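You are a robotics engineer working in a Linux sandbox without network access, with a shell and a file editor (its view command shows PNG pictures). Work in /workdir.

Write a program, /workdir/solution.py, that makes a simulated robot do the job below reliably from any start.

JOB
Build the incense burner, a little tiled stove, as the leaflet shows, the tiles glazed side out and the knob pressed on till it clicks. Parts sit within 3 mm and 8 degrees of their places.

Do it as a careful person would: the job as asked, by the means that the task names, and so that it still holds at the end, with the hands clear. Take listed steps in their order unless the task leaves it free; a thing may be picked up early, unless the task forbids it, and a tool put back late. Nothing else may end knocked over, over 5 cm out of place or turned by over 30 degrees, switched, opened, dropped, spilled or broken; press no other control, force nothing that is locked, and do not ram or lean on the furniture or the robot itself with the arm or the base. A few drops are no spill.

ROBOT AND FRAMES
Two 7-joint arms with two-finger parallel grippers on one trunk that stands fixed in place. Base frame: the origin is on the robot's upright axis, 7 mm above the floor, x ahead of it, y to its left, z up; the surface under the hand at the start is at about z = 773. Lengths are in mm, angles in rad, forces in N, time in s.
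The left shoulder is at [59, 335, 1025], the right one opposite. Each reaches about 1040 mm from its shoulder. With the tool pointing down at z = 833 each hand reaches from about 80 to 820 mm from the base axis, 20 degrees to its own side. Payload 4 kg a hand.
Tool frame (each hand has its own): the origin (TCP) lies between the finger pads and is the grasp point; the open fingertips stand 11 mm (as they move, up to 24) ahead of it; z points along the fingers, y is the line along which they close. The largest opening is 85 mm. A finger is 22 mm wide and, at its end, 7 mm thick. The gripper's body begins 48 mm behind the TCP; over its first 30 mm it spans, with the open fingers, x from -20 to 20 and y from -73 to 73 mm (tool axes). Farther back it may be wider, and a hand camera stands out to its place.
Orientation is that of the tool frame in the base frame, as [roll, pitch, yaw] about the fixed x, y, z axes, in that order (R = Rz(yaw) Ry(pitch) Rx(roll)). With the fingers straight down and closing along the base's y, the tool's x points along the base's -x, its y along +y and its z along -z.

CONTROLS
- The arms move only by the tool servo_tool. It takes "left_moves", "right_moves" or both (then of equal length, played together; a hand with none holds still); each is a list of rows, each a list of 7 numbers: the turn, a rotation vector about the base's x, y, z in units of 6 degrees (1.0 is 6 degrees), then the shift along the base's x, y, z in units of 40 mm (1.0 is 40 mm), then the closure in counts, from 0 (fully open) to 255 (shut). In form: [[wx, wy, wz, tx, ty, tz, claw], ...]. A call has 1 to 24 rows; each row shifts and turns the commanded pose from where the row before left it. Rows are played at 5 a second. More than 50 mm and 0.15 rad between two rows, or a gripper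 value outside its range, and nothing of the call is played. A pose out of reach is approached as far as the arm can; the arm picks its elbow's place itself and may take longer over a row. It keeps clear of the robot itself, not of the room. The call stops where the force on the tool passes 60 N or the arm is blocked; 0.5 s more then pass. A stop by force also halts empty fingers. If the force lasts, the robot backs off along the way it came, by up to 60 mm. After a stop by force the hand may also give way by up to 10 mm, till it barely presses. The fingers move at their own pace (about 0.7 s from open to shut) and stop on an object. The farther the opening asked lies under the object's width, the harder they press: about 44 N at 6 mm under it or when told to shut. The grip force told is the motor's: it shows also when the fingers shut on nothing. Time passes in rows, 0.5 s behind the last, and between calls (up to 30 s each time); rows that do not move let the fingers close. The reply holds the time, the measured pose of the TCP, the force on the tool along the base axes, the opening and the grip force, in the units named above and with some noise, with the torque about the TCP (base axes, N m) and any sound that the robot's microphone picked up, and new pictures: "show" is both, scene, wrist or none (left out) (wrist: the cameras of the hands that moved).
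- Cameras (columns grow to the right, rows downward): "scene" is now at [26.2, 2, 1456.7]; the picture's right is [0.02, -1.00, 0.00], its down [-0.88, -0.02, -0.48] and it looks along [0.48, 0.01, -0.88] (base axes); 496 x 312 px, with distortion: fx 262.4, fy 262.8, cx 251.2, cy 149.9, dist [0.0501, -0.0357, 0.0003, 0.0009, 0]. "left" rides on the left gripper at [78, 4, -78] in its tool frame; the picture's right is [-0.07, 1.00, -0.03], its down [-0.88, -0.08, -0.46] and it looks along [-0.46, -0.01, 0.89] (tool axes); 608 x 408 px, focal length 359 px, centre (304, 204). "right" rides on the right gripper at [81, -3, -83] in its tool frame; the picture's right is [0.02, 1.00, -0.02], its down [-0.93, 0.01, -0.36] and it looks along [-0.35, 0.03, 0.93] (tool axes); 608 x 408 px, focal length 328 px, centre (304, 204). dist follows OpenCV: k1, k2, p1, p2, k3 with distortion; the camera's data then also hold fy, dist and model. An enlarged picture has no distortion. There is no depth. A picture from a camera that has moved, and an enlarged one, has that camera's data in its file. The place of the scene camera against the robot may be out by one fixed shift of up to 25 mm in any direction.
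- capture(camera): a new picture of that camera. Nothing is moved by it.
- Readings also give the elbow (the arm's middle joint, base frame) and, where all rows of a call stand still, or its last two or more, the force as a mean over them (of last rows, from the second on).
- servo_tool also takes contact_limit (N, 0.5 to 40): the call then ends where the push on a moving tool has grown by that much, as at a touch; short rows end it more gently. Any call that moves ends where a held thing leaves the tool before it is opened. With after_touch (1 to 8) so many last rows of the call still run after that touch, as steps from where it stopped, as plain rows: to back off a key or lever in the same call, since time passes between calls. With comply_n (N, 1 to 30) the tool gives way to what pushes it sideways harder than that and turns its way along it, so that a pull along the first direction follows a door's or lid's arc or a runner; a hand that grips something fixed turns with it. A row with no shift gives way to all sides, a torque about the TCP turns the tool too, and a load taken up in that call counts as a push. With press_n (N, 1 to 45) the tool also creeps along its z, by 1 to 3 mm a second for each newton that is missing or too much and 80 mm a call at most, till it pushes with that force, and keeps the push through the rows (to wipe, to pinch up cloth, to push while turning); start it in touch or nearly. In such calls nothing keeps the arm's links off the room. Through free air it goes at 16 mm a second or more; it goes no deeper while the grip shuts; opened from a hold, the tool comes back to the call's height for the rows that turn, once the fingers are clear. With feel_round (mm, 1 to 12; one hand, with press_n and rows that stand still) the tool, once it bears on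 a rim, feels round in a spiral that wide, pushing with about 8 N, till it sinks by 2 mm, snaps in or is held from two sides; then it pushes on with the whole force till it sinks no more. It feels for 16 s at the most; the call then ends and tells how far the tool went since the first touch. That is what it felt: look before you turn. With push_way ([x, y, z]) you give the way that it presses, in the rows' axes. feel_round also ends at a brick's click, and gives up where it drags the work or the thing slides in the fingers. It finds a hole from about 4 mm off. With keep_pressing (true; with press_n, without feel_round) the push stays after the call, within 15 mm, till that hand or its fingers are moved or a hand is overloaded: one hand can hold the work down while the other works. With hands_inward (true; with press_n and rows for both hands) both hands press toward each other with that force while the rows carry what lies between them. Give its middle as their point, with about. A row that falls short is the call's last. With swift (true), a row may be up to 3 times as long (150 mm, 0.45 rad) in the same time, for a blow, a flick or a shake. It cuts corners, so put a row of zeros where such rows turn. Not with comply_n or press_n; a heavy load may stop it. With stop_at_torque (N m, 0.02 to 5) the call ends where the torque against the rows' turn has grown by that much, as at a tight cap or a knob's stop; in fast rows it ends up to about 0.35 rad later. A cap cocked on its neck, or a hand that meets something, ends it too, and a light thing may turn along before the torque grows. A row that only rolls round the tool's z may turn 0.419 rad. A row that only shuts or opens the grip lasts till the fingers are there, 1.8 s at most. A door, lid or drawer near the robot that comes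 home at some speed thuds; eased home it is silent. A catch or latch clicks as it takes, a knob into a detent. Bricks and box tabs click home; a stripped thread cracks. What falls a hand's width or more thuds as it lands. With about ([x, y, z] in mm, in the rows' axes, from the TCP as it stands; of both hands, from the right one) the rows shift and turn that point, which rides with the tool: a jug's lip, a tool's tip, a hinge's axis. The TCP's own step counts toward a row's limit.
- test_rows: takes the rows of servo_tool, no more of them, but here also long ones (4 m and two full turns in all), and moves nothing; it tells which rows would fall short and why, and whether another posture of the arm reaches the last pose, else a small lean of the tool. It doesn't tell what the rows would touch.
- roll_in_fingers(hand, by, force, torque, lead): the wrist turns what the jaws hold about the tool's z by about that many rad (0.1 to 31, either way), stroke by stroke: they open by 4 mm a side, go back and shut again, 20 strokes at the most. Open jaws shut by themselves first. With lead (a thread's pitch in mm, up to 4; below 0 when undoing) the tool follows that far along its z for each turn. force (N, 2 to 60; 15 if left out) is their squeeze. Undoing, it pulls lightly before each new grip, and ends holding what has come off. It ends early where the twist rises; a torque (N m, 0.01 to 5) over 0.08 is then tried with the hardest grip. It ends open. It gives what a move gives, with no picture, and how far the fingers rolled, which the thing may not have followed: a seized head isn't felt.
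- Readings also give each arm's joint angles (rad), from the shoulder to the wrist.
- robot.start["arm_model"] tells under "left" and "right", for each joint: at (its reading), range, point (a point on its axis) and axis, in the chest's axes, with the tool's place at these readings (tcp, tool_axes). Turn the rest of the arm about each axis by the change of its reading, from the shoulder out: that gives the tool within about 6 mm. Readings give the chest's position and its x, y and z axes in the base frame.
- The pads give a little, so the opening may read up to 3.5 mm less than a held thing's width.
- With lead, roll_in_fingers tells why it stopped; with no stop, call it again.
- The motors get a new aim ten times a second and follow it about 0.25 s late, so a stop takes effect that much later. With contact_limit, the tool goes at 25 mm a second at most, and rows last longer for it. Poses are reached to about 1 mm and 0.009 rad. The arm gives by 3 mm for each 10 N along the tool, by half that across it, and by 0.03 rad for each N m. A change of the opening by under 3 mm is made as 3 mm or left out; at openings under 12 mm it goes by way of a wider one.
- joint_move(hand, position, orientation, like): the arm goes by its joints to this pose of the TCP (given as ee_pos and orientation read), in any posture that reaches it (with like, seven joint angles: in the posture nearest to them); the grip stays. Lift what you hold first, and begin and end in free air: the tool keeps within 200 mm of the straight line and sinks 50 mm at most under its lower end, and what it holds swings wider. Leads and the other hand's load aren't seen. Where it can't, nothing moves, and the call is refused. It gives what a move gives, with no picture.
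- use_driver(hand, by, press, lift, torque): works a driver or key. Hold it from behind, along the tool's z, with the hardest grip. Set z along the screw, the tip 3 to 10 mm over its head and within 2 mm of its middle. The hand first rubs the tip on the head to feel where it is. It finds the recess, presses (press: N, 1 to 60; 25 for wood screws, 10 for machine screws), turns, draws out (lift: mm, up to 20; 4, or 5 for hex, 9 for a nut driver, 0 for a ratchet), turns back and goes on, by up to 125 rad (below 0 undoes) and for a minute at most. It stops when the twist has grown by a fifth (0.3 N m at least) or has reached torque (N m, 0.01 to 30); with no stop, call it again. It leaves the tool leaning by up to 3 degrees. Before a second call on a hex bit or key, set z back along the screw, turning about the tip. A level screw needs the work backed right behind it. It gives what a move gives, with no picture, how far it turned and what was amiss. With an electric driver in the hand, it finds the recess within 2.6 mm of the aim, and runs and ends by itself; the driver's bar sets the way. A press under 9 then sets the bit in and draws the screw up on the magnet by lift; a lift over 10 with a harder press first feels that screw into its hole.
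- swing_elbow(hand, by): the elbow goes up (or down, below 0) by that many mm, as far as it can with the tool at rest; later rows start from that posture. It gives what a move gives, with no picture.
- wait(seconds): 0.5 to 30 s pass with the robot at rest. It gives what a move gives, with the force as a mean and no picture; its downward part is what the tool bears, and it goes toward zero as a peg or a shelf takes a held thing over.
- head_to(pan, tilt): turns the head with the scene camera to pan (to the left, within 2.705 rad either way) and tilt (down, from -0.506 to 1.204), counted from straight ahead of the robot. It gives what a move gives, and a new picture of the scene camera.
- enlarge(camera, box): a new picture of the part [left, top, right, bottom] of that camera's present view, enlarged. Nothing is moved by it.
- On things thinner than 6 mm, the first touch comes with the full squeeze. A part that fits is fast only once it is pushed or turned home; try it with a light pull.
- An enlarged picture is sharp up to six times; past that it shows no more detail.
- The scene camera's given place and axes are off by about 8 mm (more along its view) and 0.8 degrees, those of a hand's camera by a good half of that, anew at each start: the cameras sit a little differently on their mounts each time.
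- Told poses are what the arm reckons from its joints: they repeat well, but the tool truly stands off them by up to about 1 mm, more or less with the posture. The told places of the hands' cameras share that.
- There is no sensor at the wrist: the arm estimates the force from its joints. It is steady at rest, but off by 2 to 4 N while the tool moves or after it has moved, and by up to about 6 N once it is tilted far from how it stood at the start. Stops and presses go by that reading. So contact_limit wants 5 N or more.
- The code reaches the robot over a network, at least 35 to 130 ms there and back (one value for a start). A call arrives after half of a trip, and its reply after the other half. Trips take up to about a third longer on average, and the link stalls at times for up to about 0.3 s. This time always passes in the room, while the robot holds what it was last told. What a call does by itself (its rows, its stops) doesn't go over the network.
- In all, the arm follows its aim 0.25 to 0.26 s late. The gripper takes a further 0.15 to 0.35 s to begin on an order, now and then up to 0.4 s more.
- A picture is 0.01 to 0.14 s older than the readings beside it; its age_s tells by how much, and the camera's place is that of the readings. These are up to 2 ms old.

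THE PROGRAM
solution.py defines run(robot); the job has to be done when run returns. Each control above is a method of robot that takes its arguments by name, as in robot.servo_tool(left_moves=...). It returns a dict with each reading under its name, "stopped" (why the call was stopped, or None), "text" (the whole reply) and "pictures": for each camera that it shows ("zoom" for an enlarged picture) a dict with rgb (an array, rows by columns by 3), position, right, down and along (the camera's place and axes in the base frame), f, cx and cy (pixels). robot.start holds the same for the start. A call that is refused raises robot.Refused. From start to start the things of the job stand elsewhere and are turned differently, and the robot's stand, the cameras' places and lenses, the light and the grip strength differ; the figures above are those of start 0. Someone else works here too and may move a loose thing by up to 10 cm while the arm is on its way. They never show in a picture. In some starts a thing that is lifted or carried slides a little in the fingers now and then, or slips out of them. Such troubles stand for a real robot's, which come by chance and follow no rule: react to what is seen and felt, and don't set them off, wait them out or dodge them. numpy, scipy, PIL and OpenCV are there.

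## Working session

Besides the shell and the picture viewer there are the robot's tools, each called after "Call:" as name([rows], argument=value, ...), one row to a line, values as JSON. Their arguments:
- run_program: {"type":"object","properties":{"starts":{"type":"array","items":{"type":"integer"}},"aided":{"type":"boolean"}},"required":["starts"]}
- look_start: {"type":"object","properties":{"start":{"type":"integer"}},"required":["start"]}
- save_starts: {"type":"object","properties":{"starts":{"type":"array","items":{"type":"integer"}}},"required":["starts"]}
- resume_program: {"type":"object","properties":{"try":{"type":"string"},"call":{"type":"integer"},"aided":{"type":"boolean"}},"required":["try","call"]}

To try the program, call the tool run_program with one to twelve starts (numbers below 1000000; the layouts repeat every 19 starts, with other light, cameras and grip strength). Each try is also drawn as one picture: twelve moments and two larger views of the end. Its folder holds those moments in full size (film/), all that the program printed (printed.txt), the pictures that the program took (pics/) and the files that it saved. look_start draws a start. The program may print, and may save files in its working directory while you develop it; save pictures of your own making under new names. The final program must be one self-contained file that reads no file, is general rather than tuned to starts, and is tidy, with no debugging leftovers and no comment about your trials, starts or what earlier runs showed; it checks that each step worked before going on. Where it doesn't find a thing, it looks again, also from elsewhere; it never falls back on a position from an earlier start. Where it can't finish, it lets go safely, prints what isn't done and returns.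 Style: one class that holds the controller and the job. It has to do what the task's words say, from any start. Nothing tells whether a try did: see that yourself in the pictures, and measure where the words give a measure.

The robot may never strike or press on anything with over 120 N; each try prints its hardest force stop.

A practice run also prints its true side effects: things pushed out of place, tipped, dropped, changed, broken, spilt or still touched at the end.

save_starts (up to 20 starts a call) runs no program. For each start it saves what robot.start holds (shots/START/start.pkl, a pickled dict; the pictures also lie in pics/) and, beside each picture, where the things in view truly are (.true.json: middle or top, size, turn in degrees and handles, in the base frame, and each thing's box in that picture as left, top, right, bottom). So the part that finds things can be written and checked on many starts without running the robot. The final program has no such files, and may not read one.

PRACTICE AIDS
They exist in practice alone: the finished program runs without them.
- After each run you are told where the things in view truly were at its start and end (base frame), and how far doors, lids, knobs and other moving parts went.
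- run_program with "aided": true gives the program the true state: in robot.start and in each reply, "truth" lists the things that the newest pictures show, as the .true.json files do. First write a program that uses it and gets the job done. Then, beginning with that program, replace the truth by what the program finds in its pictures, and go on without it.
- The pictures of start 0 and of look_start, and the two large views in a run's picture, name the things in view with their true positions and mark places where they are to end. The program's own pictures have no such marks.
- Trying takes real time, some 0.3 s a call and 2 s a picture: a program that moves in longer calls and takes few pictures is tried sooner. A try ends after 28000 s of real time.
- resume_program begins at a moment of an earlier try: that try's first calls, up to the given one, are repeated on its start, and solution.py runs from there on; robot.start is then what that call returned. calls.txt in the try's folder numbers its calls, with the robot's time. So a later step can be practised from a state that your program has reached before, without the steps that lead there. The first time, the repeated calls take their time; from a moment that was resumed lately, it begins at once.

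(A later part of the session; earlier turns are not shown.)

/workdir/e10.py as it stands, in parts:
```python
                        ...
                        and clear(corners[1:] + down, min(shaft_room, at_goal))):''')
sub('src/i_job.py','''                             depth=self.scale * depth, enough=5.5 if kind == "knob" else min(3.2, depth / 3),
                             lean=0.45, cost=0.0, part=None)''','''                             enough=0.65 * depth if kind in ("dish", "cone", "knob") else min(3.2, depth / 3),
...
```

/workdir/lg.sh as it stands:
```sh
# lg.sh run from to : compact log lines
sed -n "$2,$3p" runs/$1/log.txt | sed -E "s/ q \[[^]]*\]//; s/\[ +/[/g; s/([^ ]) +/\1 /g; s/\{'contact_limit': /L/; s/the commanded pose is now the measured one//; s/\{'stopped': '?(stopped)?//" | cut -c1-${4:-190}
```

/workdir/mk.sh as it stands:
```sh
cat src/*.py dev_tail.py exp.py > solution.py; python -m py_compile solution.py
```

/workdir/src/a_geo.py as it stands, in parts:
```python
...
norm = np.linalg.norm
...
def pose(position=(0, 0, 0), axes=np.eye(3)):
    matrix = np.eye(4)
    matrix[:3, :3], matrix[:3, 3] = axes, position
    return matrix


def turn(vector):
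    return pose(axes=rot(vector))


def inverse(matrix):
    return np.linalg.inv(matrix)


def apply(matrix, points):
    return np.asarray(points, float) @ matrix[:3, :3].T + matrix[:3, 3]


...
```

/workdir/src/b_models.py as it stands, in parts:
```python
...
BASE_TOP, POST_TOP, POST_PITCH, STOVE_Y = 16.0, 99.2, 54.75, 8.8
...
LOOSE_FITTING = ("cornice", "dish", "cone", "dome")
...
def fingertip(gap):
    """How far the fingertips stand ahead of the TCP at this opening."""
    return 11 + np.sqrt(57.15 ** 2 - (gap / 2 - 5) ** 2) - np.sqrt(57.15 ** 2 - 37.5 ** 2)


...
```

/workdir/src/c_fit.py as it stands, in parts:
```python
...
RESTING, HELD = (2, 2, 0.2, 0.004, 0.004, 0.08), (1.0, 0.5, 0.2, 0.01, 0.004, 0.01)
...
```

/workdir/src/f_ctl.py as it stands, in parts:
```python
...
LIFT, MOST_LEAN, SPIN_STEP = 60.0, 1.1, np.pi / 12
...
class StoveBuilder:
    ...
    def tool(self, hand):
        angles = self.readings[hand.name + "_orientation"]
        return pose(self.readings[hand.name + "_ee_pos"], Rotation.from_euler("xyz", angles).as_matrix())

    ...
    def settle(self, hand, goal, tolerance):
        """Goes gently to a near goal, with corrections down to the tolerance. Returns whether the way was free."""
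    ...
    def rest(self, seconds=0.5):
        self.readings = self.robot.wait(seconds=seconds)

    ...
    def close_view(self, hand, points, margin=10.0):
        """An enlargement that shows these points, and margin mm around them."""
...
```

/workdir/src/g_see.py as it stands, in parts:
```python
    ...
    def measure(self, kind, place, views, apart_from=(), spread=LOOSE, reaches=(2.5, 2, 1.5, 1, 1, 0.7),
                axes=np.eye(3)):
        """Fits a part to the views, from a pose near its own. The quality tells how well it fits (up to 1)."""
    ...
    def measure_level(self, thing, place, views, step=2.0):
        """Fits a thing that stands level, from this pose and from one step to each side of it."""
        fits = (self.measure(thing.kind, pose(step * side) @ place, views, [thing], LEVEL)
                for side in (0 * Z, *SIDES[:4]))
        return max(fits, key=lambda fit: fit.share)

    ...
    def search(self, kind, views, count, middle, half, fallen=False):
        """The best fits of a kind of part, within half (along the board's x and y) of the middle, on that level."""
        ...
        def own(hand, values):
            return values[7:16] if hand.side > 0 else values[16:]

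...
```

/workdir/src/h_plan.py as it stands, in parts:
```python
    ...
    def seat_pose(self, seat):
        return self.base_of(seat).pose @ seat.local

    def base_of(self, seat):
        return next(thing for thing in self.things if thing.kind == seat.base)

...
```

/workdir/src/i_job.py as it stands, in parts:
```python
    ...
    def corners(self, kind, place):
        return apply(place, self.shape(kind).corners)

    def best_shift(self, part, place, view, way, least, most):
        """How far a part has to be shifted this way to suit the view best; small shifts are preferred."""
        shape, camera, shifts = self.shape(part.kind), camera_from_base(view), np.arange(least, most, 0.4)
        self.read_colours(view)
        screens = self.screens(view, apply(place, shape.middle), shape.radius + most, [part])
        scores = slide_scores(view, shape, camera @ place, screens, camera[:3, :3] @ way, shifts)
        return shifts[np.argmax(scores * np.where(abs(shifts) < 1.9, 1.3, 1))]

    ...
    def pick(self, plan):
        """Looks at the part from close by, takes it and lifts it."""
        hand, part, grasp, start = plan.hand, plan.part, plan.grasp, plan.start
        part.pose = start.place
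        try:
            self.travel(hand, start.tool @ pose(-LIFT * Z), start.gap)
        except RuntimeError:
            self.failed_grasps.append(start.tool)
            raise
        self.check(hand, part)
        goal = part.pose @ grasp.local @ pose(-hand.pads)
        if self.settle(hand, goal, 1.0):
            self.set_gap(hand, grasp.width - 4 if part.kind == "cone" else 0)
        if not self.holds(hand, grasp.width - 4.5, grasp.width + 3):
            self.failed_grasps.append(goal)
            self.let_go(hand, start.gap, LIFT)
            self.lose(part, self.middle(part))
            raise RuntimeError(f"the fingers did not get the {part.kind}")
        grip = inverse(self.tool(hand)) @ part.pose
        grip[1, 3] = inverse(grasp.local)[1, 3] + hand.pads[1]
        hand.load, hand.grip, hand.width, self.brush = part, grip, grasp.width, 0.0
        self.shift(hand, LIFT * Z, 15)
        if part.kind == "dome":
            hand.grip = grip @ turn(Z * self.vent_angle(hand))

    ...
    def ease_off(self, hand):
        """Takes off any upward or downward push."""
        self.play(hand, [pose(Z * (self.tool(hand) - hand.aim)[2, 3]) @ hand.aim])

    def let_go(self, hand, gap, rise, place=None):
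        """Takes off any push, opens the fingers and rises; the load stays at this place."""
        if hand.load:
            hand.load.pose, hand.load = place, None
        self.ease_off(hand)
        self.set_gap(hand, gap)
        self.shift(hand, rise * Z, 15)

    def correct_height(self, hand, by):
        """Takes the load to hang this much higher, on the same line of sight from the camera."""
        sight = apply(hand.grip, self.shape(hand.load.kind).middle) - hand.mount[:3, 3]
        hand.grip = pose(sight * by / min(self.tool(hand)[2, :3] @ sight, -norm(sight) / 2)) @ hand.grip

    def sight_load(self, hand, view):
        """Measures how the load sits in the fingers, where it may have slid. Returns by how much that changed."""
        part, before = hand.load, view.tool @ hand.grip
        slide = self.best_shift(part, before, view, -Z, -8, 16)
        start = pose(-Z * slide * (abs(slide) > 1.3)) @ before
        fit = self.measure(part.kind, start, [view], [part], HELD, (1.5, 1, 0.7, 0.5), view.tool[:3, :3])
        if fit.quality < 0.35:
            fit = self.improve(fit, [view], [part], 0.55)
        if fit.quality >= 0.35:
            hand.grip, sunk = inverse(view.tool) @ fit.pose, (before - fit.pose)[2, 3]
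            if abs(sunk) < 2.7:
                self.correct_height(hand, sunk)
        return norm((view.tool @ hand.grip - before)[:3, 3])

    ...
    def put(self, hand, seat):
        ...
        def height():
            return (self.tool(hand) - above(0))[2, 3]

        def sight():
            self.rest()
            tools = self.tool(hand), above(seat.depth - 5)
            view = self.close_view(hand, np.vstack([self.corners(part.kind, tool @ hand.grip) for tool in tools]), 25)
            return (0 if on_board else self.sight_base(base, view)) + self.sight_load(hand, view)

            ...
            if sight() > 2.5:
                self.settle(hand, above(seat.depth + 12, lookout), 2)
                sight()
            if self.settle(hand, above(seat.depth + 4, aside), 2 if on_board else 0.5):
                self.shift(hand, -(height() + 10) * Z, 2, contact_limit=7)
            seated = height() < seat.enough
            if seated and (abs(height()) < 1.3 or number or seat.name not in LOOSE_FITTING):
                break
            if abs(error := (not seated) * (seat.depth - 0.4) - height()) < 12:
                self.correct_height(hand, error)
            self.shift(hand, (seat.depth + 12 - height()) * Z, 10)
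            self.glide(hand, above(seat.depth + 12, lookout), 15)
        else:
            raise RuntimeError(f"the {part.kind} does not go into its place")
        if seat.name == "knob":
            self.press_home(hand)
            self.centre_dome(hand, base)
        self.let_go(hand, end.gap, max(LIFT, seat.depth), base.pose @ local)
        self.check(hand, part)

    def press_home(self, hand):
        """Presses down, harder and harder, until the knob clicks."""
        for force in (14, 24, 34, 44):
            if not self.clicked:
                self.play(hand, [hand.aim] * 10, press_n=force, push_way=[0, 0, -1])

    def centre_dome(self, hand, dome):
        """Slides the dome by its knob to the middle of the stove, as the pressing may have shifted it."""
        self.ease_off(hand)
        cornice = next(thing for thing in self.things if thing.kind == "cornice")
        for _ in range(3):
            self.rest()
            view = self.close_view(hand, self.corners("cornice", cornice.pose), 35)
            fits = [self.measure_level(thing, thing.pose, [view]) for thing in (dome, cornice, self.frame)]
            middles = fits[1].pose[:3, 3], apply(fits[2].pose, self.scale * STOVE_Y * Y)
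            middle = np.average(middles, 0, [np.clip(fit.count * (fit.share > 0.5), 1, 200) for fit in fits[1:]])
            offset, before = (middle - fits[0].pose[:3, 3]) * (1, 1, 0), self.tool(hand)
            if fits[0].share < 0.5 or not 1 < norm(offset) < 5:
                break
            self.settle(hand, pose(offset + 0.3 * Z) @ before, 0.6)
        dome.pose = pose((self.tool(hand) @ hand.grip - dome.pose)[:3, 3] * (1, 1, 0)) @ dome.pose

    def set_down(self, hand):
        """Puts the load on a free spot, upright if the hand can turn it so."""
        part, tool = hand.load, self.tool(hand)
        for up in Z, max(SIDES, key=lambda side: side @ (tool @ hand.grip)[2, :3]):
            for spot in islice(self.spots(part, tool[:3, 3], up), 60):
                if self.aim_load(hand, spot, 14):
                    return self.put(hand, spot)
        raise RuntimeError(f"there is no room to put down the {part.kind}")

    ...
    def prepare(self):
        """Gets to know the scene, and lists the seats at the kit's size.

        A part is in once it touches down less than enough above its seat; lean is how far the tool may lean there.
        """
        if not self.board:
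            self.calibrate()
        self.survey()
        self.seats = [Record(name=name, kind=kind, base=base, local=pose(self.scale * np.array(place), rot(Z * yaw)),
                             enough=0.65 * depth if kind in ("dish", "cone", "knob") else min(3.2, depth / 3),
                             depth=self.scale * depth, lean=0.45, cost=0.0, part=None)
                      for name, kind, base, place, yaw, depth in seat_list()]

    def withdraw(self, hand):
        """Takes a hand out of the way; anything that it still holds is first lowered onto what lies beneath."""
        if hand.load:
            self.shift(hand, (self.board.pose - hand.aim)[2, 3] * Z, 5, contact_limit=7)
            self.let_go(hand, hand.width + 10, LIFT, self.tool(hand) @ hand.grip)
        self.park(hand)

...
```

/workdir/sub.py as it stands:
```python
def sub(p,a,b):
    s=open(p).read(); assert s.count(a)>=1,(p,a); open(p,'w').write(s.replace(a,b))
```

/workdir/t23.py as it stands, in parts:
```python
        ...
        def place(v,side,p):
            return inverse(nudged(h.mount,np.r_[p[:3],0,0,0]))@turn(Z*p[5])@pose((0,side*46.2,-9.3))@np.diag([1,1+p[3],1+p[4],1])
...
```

View /workdir/tmp/a.png

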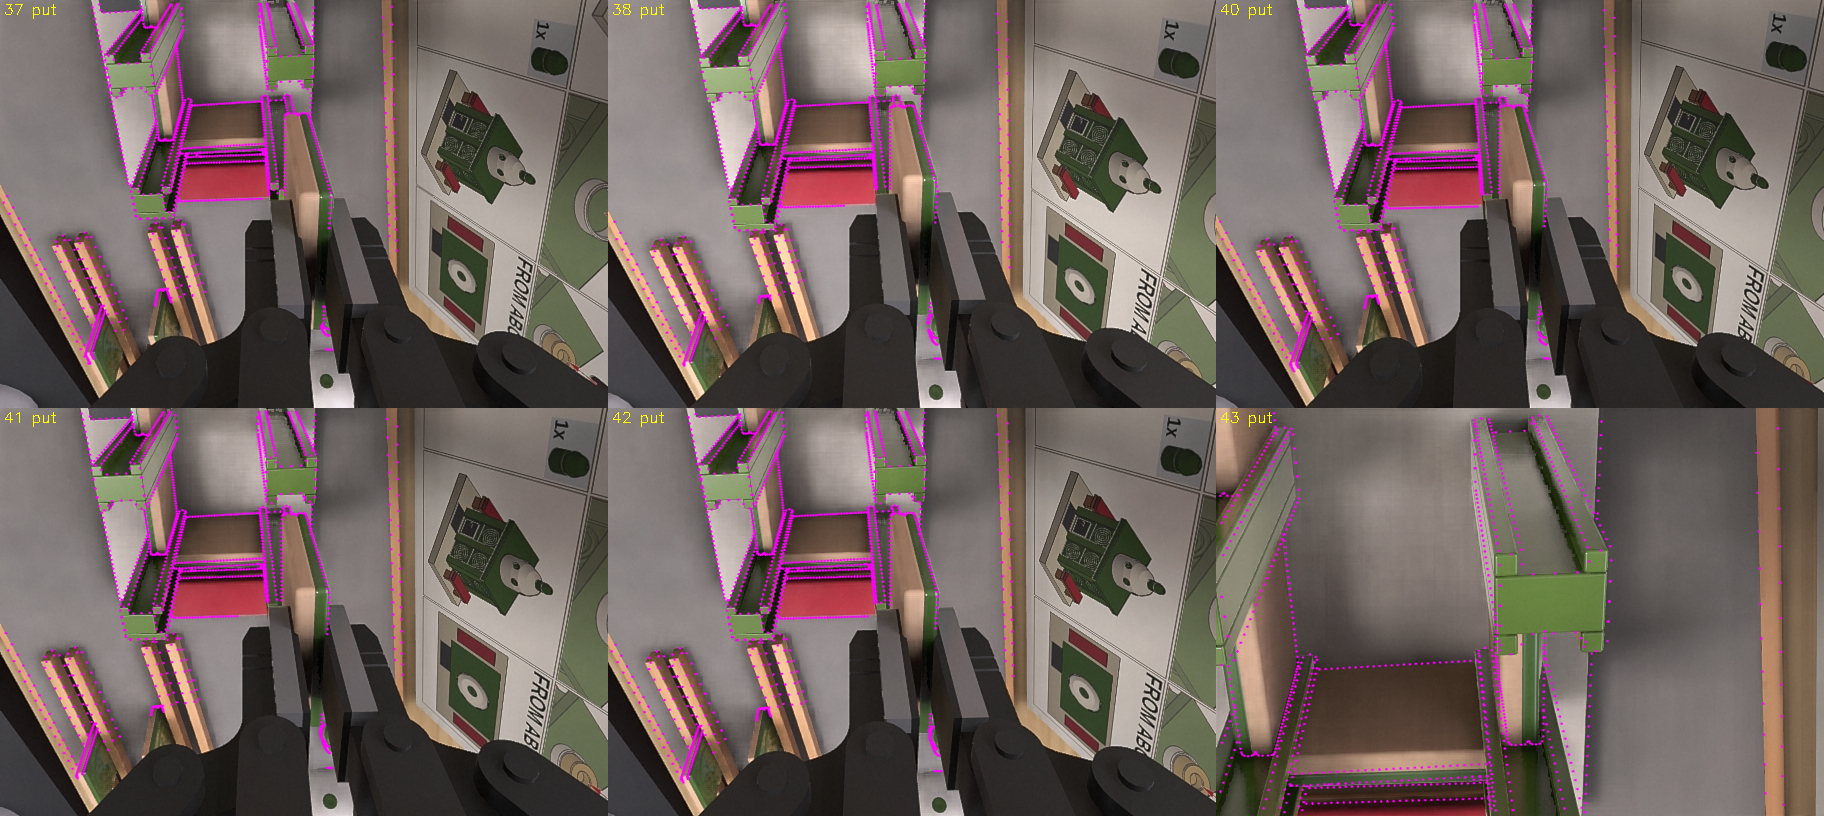

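```bash
cd /workdir && sh lg.sh 021_start78 117 165 180 | grep -v 'sight_load #'; echo; sh lg.sh 021_start80 826 856 170
```

```text
  = measure <fit bench q0.78 s0.85 c0.97 n208 v[-1.9 0.22 -0.01 -0. 0. -0. ] [499.41 108.5 789.59] z[-0. 0. 1.] y-101.9> 0.0s
  = measure <fit bench q0.81 s0.88 c0.97 n208 v[0.02 0.04 -0.01 -0. -0. -0. ] [499.39 108.55 789.58] z[-0. 0. 1.] y-102.0> 0.0s
fill #135 <right bench bench>
 pick #135 <plan left <bench [336.14 423.93 778.82] z[0. -0. 1.] y38.5> to right bench cost 0.5 w61.2 gap73 [-1.38 0. 36.04] z[0.14 0. -0.99] y180.0>
   . r #136 19 [387.6 -534.8 1054.9] err [-0.4 0.3 0.2] F [-0.3, -1.9, 0.2] gap 73.2 0.1 t 187.8 
   . l #137 20 [343.78 429.99 874.27] err [0.22 -0.49 -0.67] F [0.4, 0.1, 0.0] gap 73.2 0.1 t 192.6 
   view 27 pick
  = measure <fit bench q0.73 s0.79 c0.95 n244 v[-0.77 0.37 -0.02 -0. 0. 0. ] [335.38 424.3 778.8 ] z[0. 0. 1.] y-141.5> 0.0s
  = measure <fit bench q0.73 s0.79 c0.95 n244 v[0.41 -1.15 -0.03 -0. 0. 0. ] [335.31 424.34 778.79] z[0. 0. 1.] y-141.5> 0.0s
  = measure <fit bench q0.73 s0.79 c0.95 n244 v[-1.97 1.91 -0.01 0. 0. 0. ] [335.42 424.27 778.81] z[0. -0. 1.] y-141.5> 0.0s
  = measure <fit bench q0.73 s0.80 c0.95 n244 v[0.04 -0.01 -0. -0. 0. 0. ] [335.41 424.29 778.8 ] z[0. 0. 1.] y-141.5> 0.0s
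   . l #140 7 [336.63 425.2 814.83] err [0.27 0.3 -0.43] F [0.1, -0.3, -0.1] gap 73.2 0.1 t 196.9 L8} 
   . l #141 1 [336.63 425.2 814.83] err [0.07 0. -0.03] F [-0.3, 0.4, 0.5] gap 0.0 27.2 t 198.7 
   . l #142 1 [336.63 425.2 814.8 ] err [0.17 0. 0. ] F [-0.3, 0.5, 0.5] gap 0.0 27.0 t 199.5 
   . l #143 1 [336.63 425.2 814.8 ] err [0.17 0. 0.1 ] F [-0.3, 0.4, 0.5] gap 73.6 0.1 t 201.3 
   . l #144 5 [336.63 425.2 874.8 ] err [0.17 0.3 0.1 ] F [0.9, 0.1, 0.4] gap 73.6 0.0 t 203.1 
  lose #144 <bench [335.41 424.29 778.8 ] z[0. 0. 1.] y-141.5> [335.41 424.29 795.51]
  !! pick the fingers did not get the bench
 !! fill the fingers did not get the bench
recover #144
fill #145 <right bench bench>
 find_again #145 <bench> [464.33 -59.33 789.86] z[-0. 0. 1.] y-101.8
   . l #146 18 [340.99 422.61 988.54] err [0.81 -0.91 0.06] F [-0.7, 0.5, 0.5] gap 85.2 0.0 t 208.4 
   view 28 find_again
   . l #152 7 [303.94 522.3 961.63] err [0.76 -0.5 -0.43] F [0.1, 0.8, -0.1] gap 85.2 0.0 t 212.0 
   view 29 find_again
   . l #158 7 [381.68 521.79 958.74] err [1.42 -1.29 -0.14] F [-0.1, -0.6, 1.3] gap 85.2 0.1 t 215.6 
   view 30 find_again
  = measure <fit tile q0.69 s0.79 c0.81 n274 v[-0.05 -0.36 0.35 -0. -0.02 -0. ] [372.4 304.99 779.17] z[-0.02 0. 1. ] y94.4> 0.2s
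  = improve <fit tile q0.69 s0.79 c0.81 n274 v[-0.05 -0.36 0.35 -0. -0.02 -0. ] [372.4 304.99 779.17] z[-0.02 0. 1. ] y94.4> 0.0s
  = measure <fit bench q0.00 s0.00 c0.00 n0 v[0. 0. 0. 0. 0. 0.] [464.33 -59.33 789.86] z[-0. 0. 1.] y-101.8> 0.0s
  = search [<fit bench q0.79 s0.82 c0.96 n614 v[-0.42 -0.27 -0.78 -0.02 0.02 0. ] [291.13 384.06 777.97] z[0.02 0.02 1. ] y37.8>] 1.7s
 pick #163 <plan left <bench [291.13 384.06 777.97] z[0.02 0.02 1. ] y37.8> to right bench cost 0.5 w61.2 gap73 [-1.38 0. 36.04] z[0.14 0. -0.99] y180.0>
   . l #164 20 [299.21 390.45 874.27] err [0.39 -0.35 0.53] F [1.1, 0.4, -0.4] gap 73.2 0.0 t 224.5 
   view 31 pick
  = measure <fit bench q0.72 s0.77 c0.96 n244 v[-0.13 0.71 -0.01 -0. 0. -0.01] [291.37 385.18 778.81] z[0. 0. 1.] y-142.5> 0.0s
  = measure <fit bench q0.72 s0.77 c0.96 n244 v[1.08 -0.85 -0.01 -0. 0. -0.01] [291.36 385.19 778.8 ] z[0. 0. 1.] y-142.5> 0.0s
  = measure <fit bench q0.72 s0.78 c0.96 n244 v[-1.34 2.28 -0.01 0. 0. -0.01] [291.39 385.17 778.81] z[0. -0. 1.] y-142.5> 0.0s
  = measure <fit bench q0.73 s0.79 c0.96 n244 v[0.01 0.04 -0. -0. 0. -0. ] [291.39 385.2 778.81] z[0. 0. 1.] y-142.5> 0.0s
   . l #167 8 [292.63 386.09 814.83] err [-0.33 -0.19 0.47] F [0.0, 0.3, -0.1] gap 73.2 0.1 t 228.9 L8} 
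   . l #168 1 [292.63 386.09 814.83] err [-0.03 -0.19 0.77] F [-0.5, 0.5, 3.3] gap 61.2 35.9 t 230.7 
   . l #169 5 [292.63 386.09 874.83] err [-0.33 0.21 0.67] F [-0.1, 0.5, 0.0] gap 61.2 35.7 t 232.3 
 put #169 <left> <right bench bench>
   . l #171 28 [463.9 -60.59 853.91] err [0.3 0.79 -0.01] F [-0.6, 0.3, 0.2] gap 61.2 35.6 t 239.4 
   view 32 put
  = measure_level <fit frame q0.60 s0.80 c0.55 n313 v[-2.17 -0.14 -0. 0. -0. -0. ] [473.01 26.47 778.82] z[-0. -0. 1.] y-101.8> 0.1s
   = measure <fit bench q0.85 s0.92 c0.96 n209 v[-0.66 -0. -0.01 0. -0. -0. ] [465.02 -58.53 817.29] z[-0. 0.01 1. ] y78.3> 0.0s
  = sight_load 0.74 0.0s

  = measure <fit cornice q0.77 s0.85 c0.89 n286 v[-0.01 1.68 0.07 -0. 0. -0. ] [521.36 144.26 881.04] z[0. 0. 1.] y91.8> 0.0s
  = measure <fit cornice q0.76 s0.84 c0.89 n284 v[0.39 0.03 0.04 0. 0. -0. ] [521.34 144.29 881.08] z[0. 0. 1.] y91.6> 0.0s
fill #599 <dish dish>
 pick #599 <plan left <dish [538.81 -131.63 791.76] z[-0. -0. 1.] y-0.8> to dish cost 0.6 w34.1 gap46 [0. 0. 32.02] z[0. 0. -1.] y180.0>
   . l #600 8 [538.81 -131.63 883.78] err [0.29 0.43 -0.78] F [1.5, -0.5, -1.0] gap 46.0 0.1 t 974.3 
   view 102 pick
  = measure <fit dish q0.00 s0.00 c0.00 n122 v[0. 0. 0. 0. 0. 0.] [538.81 -131.63 791.76] z[0. -0. 1.] y134.2> 0.0s
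  = measure <fit dish q0.00 s0.00 c0.00 n122 v[0. 0. 0. 0. 0. 0.] [540.24 -130.23 791.76] z[0. -0. 1.] y134.2> 0.0s
  = measure <fit dish q0.00 s0.00 c0.00 n121 v[0. 0. 0. 0. 0. 0.] [537.39 -133.03 791.76] z[0. -0. 1.] y134.2> 0.0s
  = measure <fit dish q0.00 s0.00 c0.00 n122 v[0. 0. 0. 0. 0. 0.] [537.41 -130.2 791.76] z[0. -0. 1.] y134.2> 0.0s
  lose #602 <dish [538.81 -131.63 791.76] z[0. -0. 1.] y134.2> [538.81 -131.63 800.46]
  !! pick the dish is not where it should be
 !! fill the dish is not where it should be
recover #602
fill #603 <dish dish>
 find_again #603 <dish> [521.38 144.29 896.88] z[0. 0. 1.] y91.6
   . l #604 19 [393.1 534.4 1054.9] err [-0.5 0.4 0.6] F [0.3, -1.5, -0.3] gap 46.0 0.0 t 981.1 
   . r #605 12 [546.76 -113.17 996.56] err [1.24 -0.43 1.04] F [-0.2, 0.3, 1.3] gap 85.2 0.0 t 984.9 
   view 103 find_again
   . r #611 7 [506.68 -212.4 978.28] err [0.42 -0.7 1.42] F [-0.8, 3.3, 0.5] gap 85.2 0.0 t 988.3 
   view 104 find_again
   . r #617 7 [589.61 -212.26 974.15] err [0.39 -0.34 0.95] F [-1.6, 2.9, 0.0] gap 85.2 0.0 t 991.6 
   view 105 find_again
  = measure <fit dish q0.00 s0.00 c0.00 n0 v[0. 0. 0. 0. 0. 0.] [521.38 144.29 896.88] z[0. 0. 1.] y91.6> 0.0s
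  = search [<fit dish q0.62 s0.66 c0.95 n365 v[0.07 0.23 -0. -0. 0. -0.01] [575.24 -189.65 791.76] z[0. 0. 1.] y-4.1>] 0.8s
 pick #622 <plan right <dish [575.24 -189.65 791.76] z[0. 0. 1.] y-4.1> to dish cost 1.6 w34.1 gap46 [2.56 0. 31.84] z[-0.14 0. -0.99] y180.0>
   . r #623 10 [566.97 -196.8 883.01] err [0.43 0.4 0.09] F [-1.2, 1.5, 0.7] gap 46.5 0.1 t 997.4 
   view 106 pick
  = measure <fit dish q0.80 s0.92 c0.96 n121 v[0.01 0.4 0.01 -0. 0. -0.01] [575.24 -189.24 791.77] z[0. 0. 1.] y-139.6> 0.0s
  = measure <fit dish q0.79 s0.91 c0.96 n121 v[1.3 -1.1 0.01 -0. 0. -0.01] [575.23 -189.23 791.77] z[0. 0. 1.] y-139.6> 0.0s
  = measure <fit dish q0.76 s0.87 c0.96 n120 v[-1.28 1.89 0.01 -0. -0. 0. ] [575.26 -189.28 791.76] z[-0. 0. 1.] y-138.9> 0.0s
```

```bash
cd /workdir && cat > t60.py <<'E'
import re,sys
import numpy as np
np.set_printoptions(precision=1,suppress=True,linewidth=200)
def vec(s): return np.array([float(x) for x in s.replace(',',' ').split()])
for d in sys.argv[1:]:
    L=open(f'runs/{d}/log.txt').read().split('\n')
    i=[k for k,l in enumerate(L) if re.match(rf' *put #\d+ <\w+> <cornice',l)][0]; print('==',d); F=None; o=[]; last=None
    sc=float([l for l in L if l.startswith('FINAL')][0].split()[1])
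    for l in L[i:]:
        m=re.match(r' *(put #\d+ <\w+> <\w+|centre_dome|inspect|pick)',l)
        if m:
            if m.group(1)!='pick': o.append('\n '+re.sub(r'#\d+ ','',m.group(1)))
            last=None
        m=re.search(r'<fit (\w+) q\S+ s(\S+) c\S+ n(\S+) .*\] (\[[^\]]*\]) z\[.*y(\S+)>',l)
        if not m: continue
        p=vec(m.group(4)[1:-1]); k=m.group(1)
        if k=='frame':
            y=np.radians(float(m.group(5))); B=np.array([[np.cos(y),np.sin(y),0],[-np.sin(y),np.cos(y),0],[0,0,1]]); p=p+sc*8.8*B[1]
            if F is None: F,A=p,B
        q=(A@(p-F))[:2]
        if np.hypot(*q)<8:
            if last==(k,'level' in l): o.pop()
            o.append(f"{k[:4]}{'' if 'level' in l else '*'}{q}"); last=(k,'level' in l)
    print(' '.join(o)); print([l for l in L if l.startswith('FINAL')][0])
E
python t60.py 021_start79 021_start80 020_start63 020_start83 021_start77 021_start78
```

```text
== 021_start79

 put <left> <cornice fram[0. 0.] corn*[-0.8  0.5] 
 put <left> <dish corn[-0.6  0.3] dish*[-1.9  1.5] 
 put <right> <cone dish[-1.7  1.4] cone*[-2.1  0.8] 
 put <right> <dome corn[-1.6  0.3] dome*[-3.1 -0.4] 
 put <left> <free 
 put <left> <knob dome[-3.1  0.1] knob*[-2.3 -0.2] 
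 centre_dome dome[-3.3  0.7] corn[-1.7  0. ] fram[-0.2 -0.1] dome[-1.   0.1] corn[-2.2 -0. ] fram[-0.1 -0.1] knob*[-0.8 -0.7] 
 inspect fram[ 0.2 -0.3]
FINAL 1.000  cor[-1.7  0.9 92.5] dom[ -1.3   0.9 108.4] ben[-85.1  -0.4   9.2] ben[85.3  0.1  9.2] kno[ -1.2   1.  158.9]
== 021_start80

 put <left> <cornice fram[0. 0.] corn*[0.3 0.1] dish*[0.3 0.1] 
 put <right> <dish corn[0.1 0.6] dish*[0.5 2.1] 
 put <left> <cone dish[0.7 1.7] cone*[0.5 2.3] 
 put <left> <dome corn[1.1 0.6] dome*[-0.5  0.1] corn[1.4 0.7] dome*[1.6 0.3] 
 put <right> <free 
 put <left> <knob dome[1.7 0.5] knob*[2.4 0.2] 
 centre_dome dome[3.3 1.1] corn[1.7 1.6] fram[-0.1  0.5] dome[3.4 1.1] corn[1.7 1.6] fram[0.2 0.5] dome[0.8 1.3] corn[-0.6  1.7] fram[-0.2  0.7] knob*[-2.8  0.4] 
 inspect fram[-0.5  1.1]
FINAL 0.975  cor[-1.5 -0.3 89.5] dom[ -2.2  -0.9 105.3] ben[-82.3  -0.2  10. ] ben[83.5 -0.1  8.9] kno[ -2.1  -1.  154.5]
== 020_start63

 put <left> <cornice fram[0. 0.] corn*[-0.4 -0.8] 
 put <left> <dish dish*[-0.4 -0.8] dish*[-0.4 -0.8] 
 put <left> <dish corn[-0.4 -1.1] dish*[ 0.2 -1.9] 
 put <left> <cone cone*[ 0.6 -1.4] cone*[ 0.2 -1.9] cone*[ 0.2 -1.9] 
 put <left> <free 
 put <left> <free 
 put <left> <cone dish[-0.7 -1.2] cone*[-0.8 -1.7] 
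 put <right> <dome dome*[-0.4 -1.1] knob*[-0.4 -1.1] 
 put <right> <dome corn[ 0.4 -0.9] dome*[ 0.6 -0.3] knob*[-0.3 -0.7] 
 put <right> <free 
 put <left> <free 
 put <left> <knob dome[ 0.1 -0.7] knob*[ 0.6 -0.6] 
 centre_dome dome[0.9 1.2] corn[0.3 0.3] fram[-1.3  0.3] dome[0.8 1.5] corn[0.1 0.6] fram[-1.7  0.6] dome[-0.4  0.7] corn[-0.   0.5] fram[-1.6  0.5] knob*[-1.1 -0.7] 
 inspect fram[-1.8 -0. ]
FINAL 1.023  cor[ 1.7 -0.  93.9] ben[87.   0.4  9.3] ben[-87.2  -0.4   8.7] dom[  1.6   0.2 110.5] kno[  1.7   0.1 162. ]
== 020_start83

 put <left> <cornice fram[0. 0.] corn*[ 0.5 -0.6] 
 put <right> <dish dish*[ 0.5 -0.6] 
 put <right> <free 
 put <left> <dish corn[ 0.1 -0.1] dish*[ 0.3 -0.5] 
 put <left> <cone dish[-0.1 -0.1] cone*[ 0.6 -0.4] dish[ 0.2 -0.1] cone*[ 0.5 -0.3] dish[-3.   0.2] cone*[-5.3 -1.1] dish[-2.7  0.2] cone*[-2.7  0.6] dish[-2.7  0.3] cone*[-3.1 -0.3] dish[-2.8  0.3] cone*[-2.5  0.6] dish[-2.9  0.8] cone*[-2.7 -0.1] dish[-2.8  0.5] cone*[-3.3  1. ] dish[-2.3  0.5] cone*[-2.3 -0. ] dish[-2.6  0.5] cone*[-2.6  0.8] 
 put <left> <free 
 put <left> <cone dish[-2.7  0.1] cone*[-2.4  0.6] 
 put <right> <dome corn[-1.9  0.3] dome*[0.4 1. ] corn[-2.1  0.3] dome*[-2.3 -0.3] 
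 put <right> <free 
 put <left> <knob dome[-2.3 -0.1] knob*[-1.2 -0.2] 
 centre_dome dome[-2.9  1.4] corn[-1.8  0.8] fram[-0.2  0.2] dome[-1.5  1.3] corn[-1.7  0.8] fram[-0.2  0.1] knob*[-0.8  0.5] 
 inspect fram[0.  0.5]
FINAL 0.969  cor[-1.9  0.2 89.4] dom[ -1.7   0.2 104.9] ben[-81.6   0.8   9.2] kno[ -1.8  -0.2 153.8] ben[82.3  1.   9.4]
== 021_start77

 put <left> <cornice fram[0. 0.] corn*[ 0.7 -0.3] 
 put <right> <dish corn[ 0.  -0.3] dish*[-0.8  0.4] 
 put <right> <cone dish[-1.8 -0.2] cone*[-1.3 -0.3] 
 put <right> <dome corn[-0.9 -0.6] dome*[ 0.4 -0.9] 
 put <left> <free 
 put <left> <knob dome[2.  0.3] knob*[ 0.4 -0.5] dome[2.  0.2] knob*[2.5 0.4] 
 centre_dome dome[ 1.8 -0.4] corn[0.7 0.6] fram[-0.2  0.2] dome[ 0.6 -0.2] corn[0.9 0.4] fram[-0.1 -0.1] knob*[0.8 0.3] 
 inspect fram[ 0.  -0.1]
FINAL 1.014  cor[ 1.1 -0.  93.2] dom[  0.6  -0.1 109.6] ben[86.5 -0.2  9.8] ben[-85.9   0.9   9.9] kno[  0.6  -0.1 160.9]
== 021_start78

 put <left> <cornice fram[0. 0.] corn*[ 0.3 -0.7] 
 put <left> <dish corn[-0.  -0.5] dish*[0.5 0.8] 
 put <right> <cone dish[0.6 0.6] cone*[-0.1  1.3] 
 put <right> <dome corn[0.4 1.1] dome*[1. 1.] 
 put <left> <free 
 put <left> <knob dome[0.8 0.6] knob*[0.6 1.7] 
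 centre_dome dome[0.6 1.9] corn[0.3 0.5] fram[-0.3  0.2] dome[0.9 1.9] corn[0.6 0.5] fram[-0.1  0.2] dome[0.2 0. ] corn[0.5 0.4] fram[-0.1  0.1] knob*[ 0.4 -0.7] 
 inspect fram[0.3 0.9]
FINAL 1.010  cor[ 0.8  0.8 92.5] dom[  0.7   0.9 108.6] ben[-85.2   0.2   9.5] kno[  0.9   1.2 159.5] ben[86.3  0.6  9.3]
```

```bash
cd /workdir && cp -r src src_ctx5 && cat > e11.py <<'E'
from sub import sub
J='src/i_job.py'
sub(J,'''        """Measures how the load sits in the fingers, where it may have slid. Returns by how much that changed."""
        part, before = hand.load, view.tool @ hand.grip
        slide = self.best_shift(part, before, view, -Z, -8, 16)
        start = pose(-Z * slide * (abs(slide) > 1.3)) @ before
        fit = self.measure(part.kind, start, [view], [part], HELD, (1.5, 1, 0.7, 0.5), view.tool[:3, :3])
''','''        """Measures how the load sits in the fingers, where it may have slid or swung. Returns by how much it has."""
        part, before = hand.load, view.tool @ hand.grip
        slide = self.best_shift(part, before, view, -Z, -8, 16)
        pivot = view.tool @ pose((fingertip(hand.width) - 5) * Z)
        hanging = inverse(pivot) @ pose(-Z * slide * (abs(slide) > 1.3)) @ before
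        swings = (0, -0.1, 0.1, -0.2, 0.2) if part.kind == "bench" else (0,)
        fits = [self.measure(part.kind, pivot @ turn(Y * swing) @ hanging, [view], [part], HELD, (1.5, 1, 0.7, 0.5),
                             view.tool[:3, :3]) for swing in swings]
        fit = max(fits, key=lambda fit: fit.share + 0.12 * (fit is fits[0]))
''')
sub(J,'''                sight()
            if self.settle(''','''                sight()
            bite = fingertip(hand.width) - self.corners(part.kind, hand.grip)[:, 2].min()
            if part.kind in ("tile", "door") and bite < 5 and not on_board:
                raise RuntimeError(f"the {part.kind} has slid too far in the fingers")
            if self.settle(''')
sub(J,'''            if abs(error := (not seated) * (seat.depth - 0.4) - height()) < 12:
                self.correct_height(hand, error)
''','''            touched_at = 0 if seated else np.clip(height(), seat.depth - 1.6, seat.depth)
            if abs(touched_at - height()) < 12:
                self.correct_height(hand, touched_at - height())
''')
sub(J,'''        if seat.name == "knob":
            self.press_home(hand)
            self.centre_dome(hand, base)
        self.let_go(hand, end.gap, max(LIFT, seat.depth), base.pose @ local)
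''','''        if seat.name == "knob":
            self.press_home(hand)
            self.centre(hand, base)
        part.pose = base.pose @ local
        if seat.name in LOOSE_FITTING:
            self.centre(hand, part)
        self.let_go(hand, end.gap, max(LIFT, seat.depth))
''')
s=open(J).read(); a=s.index('    def centre_dome'); b=s.index('    def set_down')
s=s[:a]+'''    def centre(self, hand, part):
        """Slides a part that has play in its seat to the middle of what it stands on, and of the stove."""
        seats = {seat.kind: seat for seat in self.seats}
        things = part, self.base_of(seats[part.kind]), self.frame
        self.ease_off(hand)
        for _ in range(3):
            self.rest()
            view = self.close_view(hand, self.corners("cornice", self.seat_pose(seats["cornice"])), 35)
            own, *below = (self.measure_level(thing, thing.pose, [view]) for thing in things)
            middles = [apply(fit.pose, self.scale * STOVE_Y * Y * (fit.kind == "frame")) for fit in below]
            weights = [min(fit.count, 50) * (fit.share > 0.5) for fit in below]
            if own.share < 0.5 or not any(weights):
                break
            offset, before = (np.average(middles, 0, weights) - own.pose[:3, 3]) * (1, 1, 0), self.tool(hand)
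            if not 0.9 < norm(offset) < 4.5:
                break
            self.settle(hand, pose(offset + 0.3 * Z) @ before, 0.6)
            part.pose = pose((self.tool(hand) - before)[:3, 3] * (1, 1, 0)) @ own.pose

'''+s[b:]
open(J,'w').write(s)
sub(J,'''    def let_go(self, hand, gap, rise, place=None):
        """Takes off any push, opens the fingers and rises; the load stays at this place."""
        if hand.load:
            hand.load.pose, hand.load = place, None
''','''    def let_go(self, hand, gap, rise):
        """Takes off any push, opens the fingers and rises."""
        hand.load = None
''')
sub(J,'''            self.let_go(hand, hand.width + 10, LIFT, self.tool(hand) @ hand.grip)
''','''            hand.load.pose = self.tool(hand) @ hand.grip
            self.let_go(hand, hand.width + 10, LIFT)
''')
sub(J,'''enough=0.65 * depth if kind in ("dish", "cone", "knob") else min(3.2, depth / 3),''','''enough={"tile": 7, "door": 7, "bench": 2.4, "cone": 4}.get(kind, 5),''')
sub('dev_tail.py','centre_dome','centre')
E
python e11.py; sh mk.sh; grep -n '.\{121,\}' src/*.py; sed -i 's/centre_dome|/centre|/' t60.py
```

```text
(no output)
```

```bash
cd /workdir && for s in 80 79; do n=$(grep -n 'centre_dome #' runs/021_start$s/log.txt | cut -d: -f1); sh lg.sh 021_start$s $((n-4)) $((n+26)) 175 | grep -v 'fit frame'; echo; done
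```

```text
   . l #708 3 [521.24 142.65 985.83] err [0.36 -0.15 -0.43] F [1.3, 0.2, 1.3] gap 15.5 27.4 t 1148.2 L8} 
   . l #709 12 [521.24 142.65 963.97] err [0.96 -0.65 11.53] F [1.1, -1.1, 2.2] gap 15.5 27.7 t 1150.8 L7} "stopped in row 10 (left hand): the force on the tool changed by as 
   . l #710 10 [521.24 142.65 975.5 ] err [0.96 -0.45 -0.3 ] F [0.9, -1.1, 12.8] gap 15.5 28.2 t 1153.4 {'press_n': 14, 'push_way': [0, 0, -1]} 
   . l #711 10 [521.25 142.65 975.18] err [1.85 -0.65 -6.18] F [-0.7, 0.8, 23.8] gap 15.5 27.8 t 1155.9 {'press_n': 24, 'push_way': [0, 0, -1]} {'heard': 'snap'}
  centre_dome #711 <left> <dome [521.8 142.9 896.92] z[0. 0. 1.] y31.4>
    . l #712 1 [521.35 142.61 969. ] err [1.75 -0.61 0. ] F [-0.6, 0.6, 23.8] gap 15.5 27.9 t 1156.7 
    view 122 centre_dome
   = measure_level <fit dome q0.77 s0.96 c0.79 n109 v[0.68 0.44 -0. 0. -0. 0. ] [522.48 141.34 896.92] z[0. 0. 1.] y31.5> 0.1s
   = measure_level <fit cornice q0.77 s0.87 c0.97 n134 v[0.84 1.75 0. 0. 0. -0. ] [522.88 142.95 881.08] z[-0. -0. 1.] y91.8> 0.1s
    . l #715 1 [522.8 144.64 969.3 ] err [0.4 -2.54 -0.3 ] F [-0.5, -2.1, 22.3] gap 15.5 27.8 t 1159.0 L8} 
    view 123 centre_dome
   = measure_level <fit dome q0.75 s0.93 c0.79 n109 v[2.67 -1.65 -0. -0. -0. -0.01] [522.48 141.24 896.92] z[-0. 0. 1.] y30.9> 0.1s
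   = measure_level <fit cornice q0.76 s0.86 c0.96 n136 v[0.85 -0.29 -0. -0. -0. -0. ] [522.89 142.9 881.08] z[-0. -0. 1.] y91.8> 0.1s
    . l #718 1 [522.92 144.75 969.3 ] err [0.18 -0.25 -0.3 ] F [0.8, -1.8, 20.0] gap 15.5 28.3 t 1161.3 L8} 
    view 124 centre_dome
   = measure_level <fit dome q0.76 s0.95 c0.79 n110 v[0.73 2.9 -0. 0. -0. -0.02] [522.53 143.8 896.92] z[0. 0. 1.] y30.2> 0.1s
   = measure_level <fit cornice q0.76 s0.86 c0.97 n133 v[0.85 2.05 0. 0. 0. -0. ] [522.88 145.24 881.08] z[-0. -0. 1.] y91.8> 0.1s
    . l #721 1 [522.87 145.85 969.3 ] err [0.33 -0.95 -0.3 ] F [0.2, -1.8, 20.2] gap 15.5 27.8 t 1163.6 L8} 
    . l #722 1 [522.87 145.85 969.3 ] err [0.13 0.35 -0.4 ] F [0.3, -1.9, 19.8] gap 15.5 27.9 t 1164.4 L8} 
   . l #723 1 [522.87 145.85 968.9 ] err [0.13 0.35 0. ] F [0.4, -1.8, 19.8] gap 15.5 28.1 t 1165.1 
   . l #724 1 [522.87 145.85 968.9 ] err [-0.07 0.45 0. ] F [-0.2, 0.1, -1.5] gap 27.2 0.0 t 1166.7 
   . l #725 6 [522.87 145.85 1028.9 ] err [-1.97 2.95 -13.9 ] F [-0.1, -0.2, -0.3] gap 27.2 0.0 t 1168.5 
   view 125 put
  = measure <fit knob q0.75 s0.92 c0.84 n112 v[-2.43 1.25 0.01 0. 0. -0. ] [521.61 147.42 944.22] z[0. 0. 1.] y31.4> 0.0s
  = measure <fit knob q0.28 s0.42 c0.50 n113 v[2.3 -0.04 0.02 -0. 0. 0. ] [527.38 144.42 944.23] z[0. 0. 1.] y31.5> 0.0s
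  = measure <fit knob q0.76 s0.92 c0.85 n114 v[-1.4 -0.44 0.01 -0. 0. 0. ] [521.61 147.44 944.22] z[0. 0. 1.] y31.5> 0.0s
  = measure <fit knob q0.78 s0.94 c0.84 n114 v[-0.03 -0.01 0.01 -0. 0. -0. ] [521.58 147.43 944.23] z[0. 0. 1.] y31.4> 0.0s
press_knob #727

   = measure <fit knob q0.55 s0.69 c0.89 n73 v[-0.27 -0.03 -0.01 0. 0. -0. ] [401.51 74.92 976.26] z[-0. -0. 1.] y116.0> 0.0s
  = sight_load 0.29 0.0s
   . l #487 3 [402.4 74.58 987.11] err [-0.1 0.32 -0.31] F [1.1, -0.3, 0.6] gap 16.0 49.8 t 797.8 L8} 
   . l #488 13 [402.4 74.58 964.92] err [-0.4 0.02 10.78] F [1.4, 0.7, 1.9] gap 16.0 50.2 t 800.3 L7} "stopped in row 10 (left hand): the force on the tool changed by as much 
  centre_dome #488 <left> <dome [402.33 74.49 897.38] z[-0. 0. 1.] y173.7>
    . l #489 1 [402.4 74.58 975.7 ] err [-0.4 0.12 0. ] F [1.5, 0.6, 1.4] gap 16.0 49.6 t 801.1 
    view 85 centre_dome
   = measure_level <fit dome q0.73 s0.98 c0.64 n121 v[0.07 -0.53 0. -0. 0. 0. ] [402.4 73.96 897.38] z[-0. 0. 1.] y173.8> 0.1s
   = measure_level <fit cornice q0.74 s0.83 c0.97 n142 v[0.1 0.28 0. -0. 0. -0. ] [400.93 74.75 881.12] z[0. 0. 1.] y-5.3> 0.1s
    . l #492 1 [399.67 75.63 976. ] err [0.13 -0.23 -0.5 ] F [2.1, 0.4, 2.2] gap 16.0 49.8 t 803.4 L8} 
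    view 86 centre_dome
   = measure_level <fit dome q0.73 s0.98 c0.65 n121 v[-2.13 0.21 0. -0. 0. 0. ] [400.19 74.7 897.38] z[-0. 0. 1.] y173.9> 0.1s
   = measure_level <fit cornice q0.68 s0.77 c0.97 n141 v[-1.41 0.3 -0. -0. 0. -0. ] [401.42 74.76 881.12] z[0. 0. 1.] y-5.2> 0.1s
   . l #495 1 [399.67 75.63 975.5 ] err [0.13 -0.23 0. ] F [2.0, 0.6, 2.4] gap 16.0 49.7 t 805.6 
   . l #496 1 [399.67 75.63 975.5 ] err [0.13 -0.23 0. ] F [2.0, 0.5, 2.5] gap 28.5 0.1 t 806.7 
   . l #497 5 [399.67 75.63 1035.5 ] err [-0.07 -0.13 -0.1 ] F [1.5, -0.1, 0.3] gap 28.5 0.0 t 808.3 
   view 87 put
  = measure <fit knob q0.71 s0.84 c0.87 n116 v[0.43 0.26 0.01 -0. -0. -0. ] [400.07 75.54 945.89] z[-0. 0. 1.] y113.5> 0.0s
  = measure <fit knob q0.70 s0.83 c0.87 n114 v[-1.41 -0.54 0.01 -0. -0. -0. ] [400.06 75.55 945.89] z[-0. 0. 1.] y113.5> 0.0s
  = measure <fit knob q0.70 s0.84 c0.87 n116 v[2.23 1.06 0.01 -0. -0. -0.01] [400.04 75.53 945.89] z[-0. 0. 1.] y113.4> 0.0s
  = measure <fit knob q0.71 s0.85 c0.87 n116 v[0.01 -0.02 0.01 -0. -0. -0. ] [400.08 75.52 945.9 ] z[-0. 0. 1.] y113.2> 0.0s
press_knob #499
inspect #499
  . l #500 5 [399.54 55.92 1106.19] err [0.76 -0.22 0.61] F [2.9, -0.9, 2.5] gap 84.7 0.0 t 811.0 
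  view 88 inspect
  . l #506 7 [346.93 187.01 1081.15] err [0.27 0.39 -0.55] F [-0.3, -0.5, 3.5] gap 84.7 0.0 t 814.5 
  view 89 inspect
  . l #512 7 [456.49 184.64 1081.39] err [0.51 -0.04 -0.29] F [-0.2, -1.7, 2.5] gap 84.7 0.0 t 818.5 
  view 90 inspect
```

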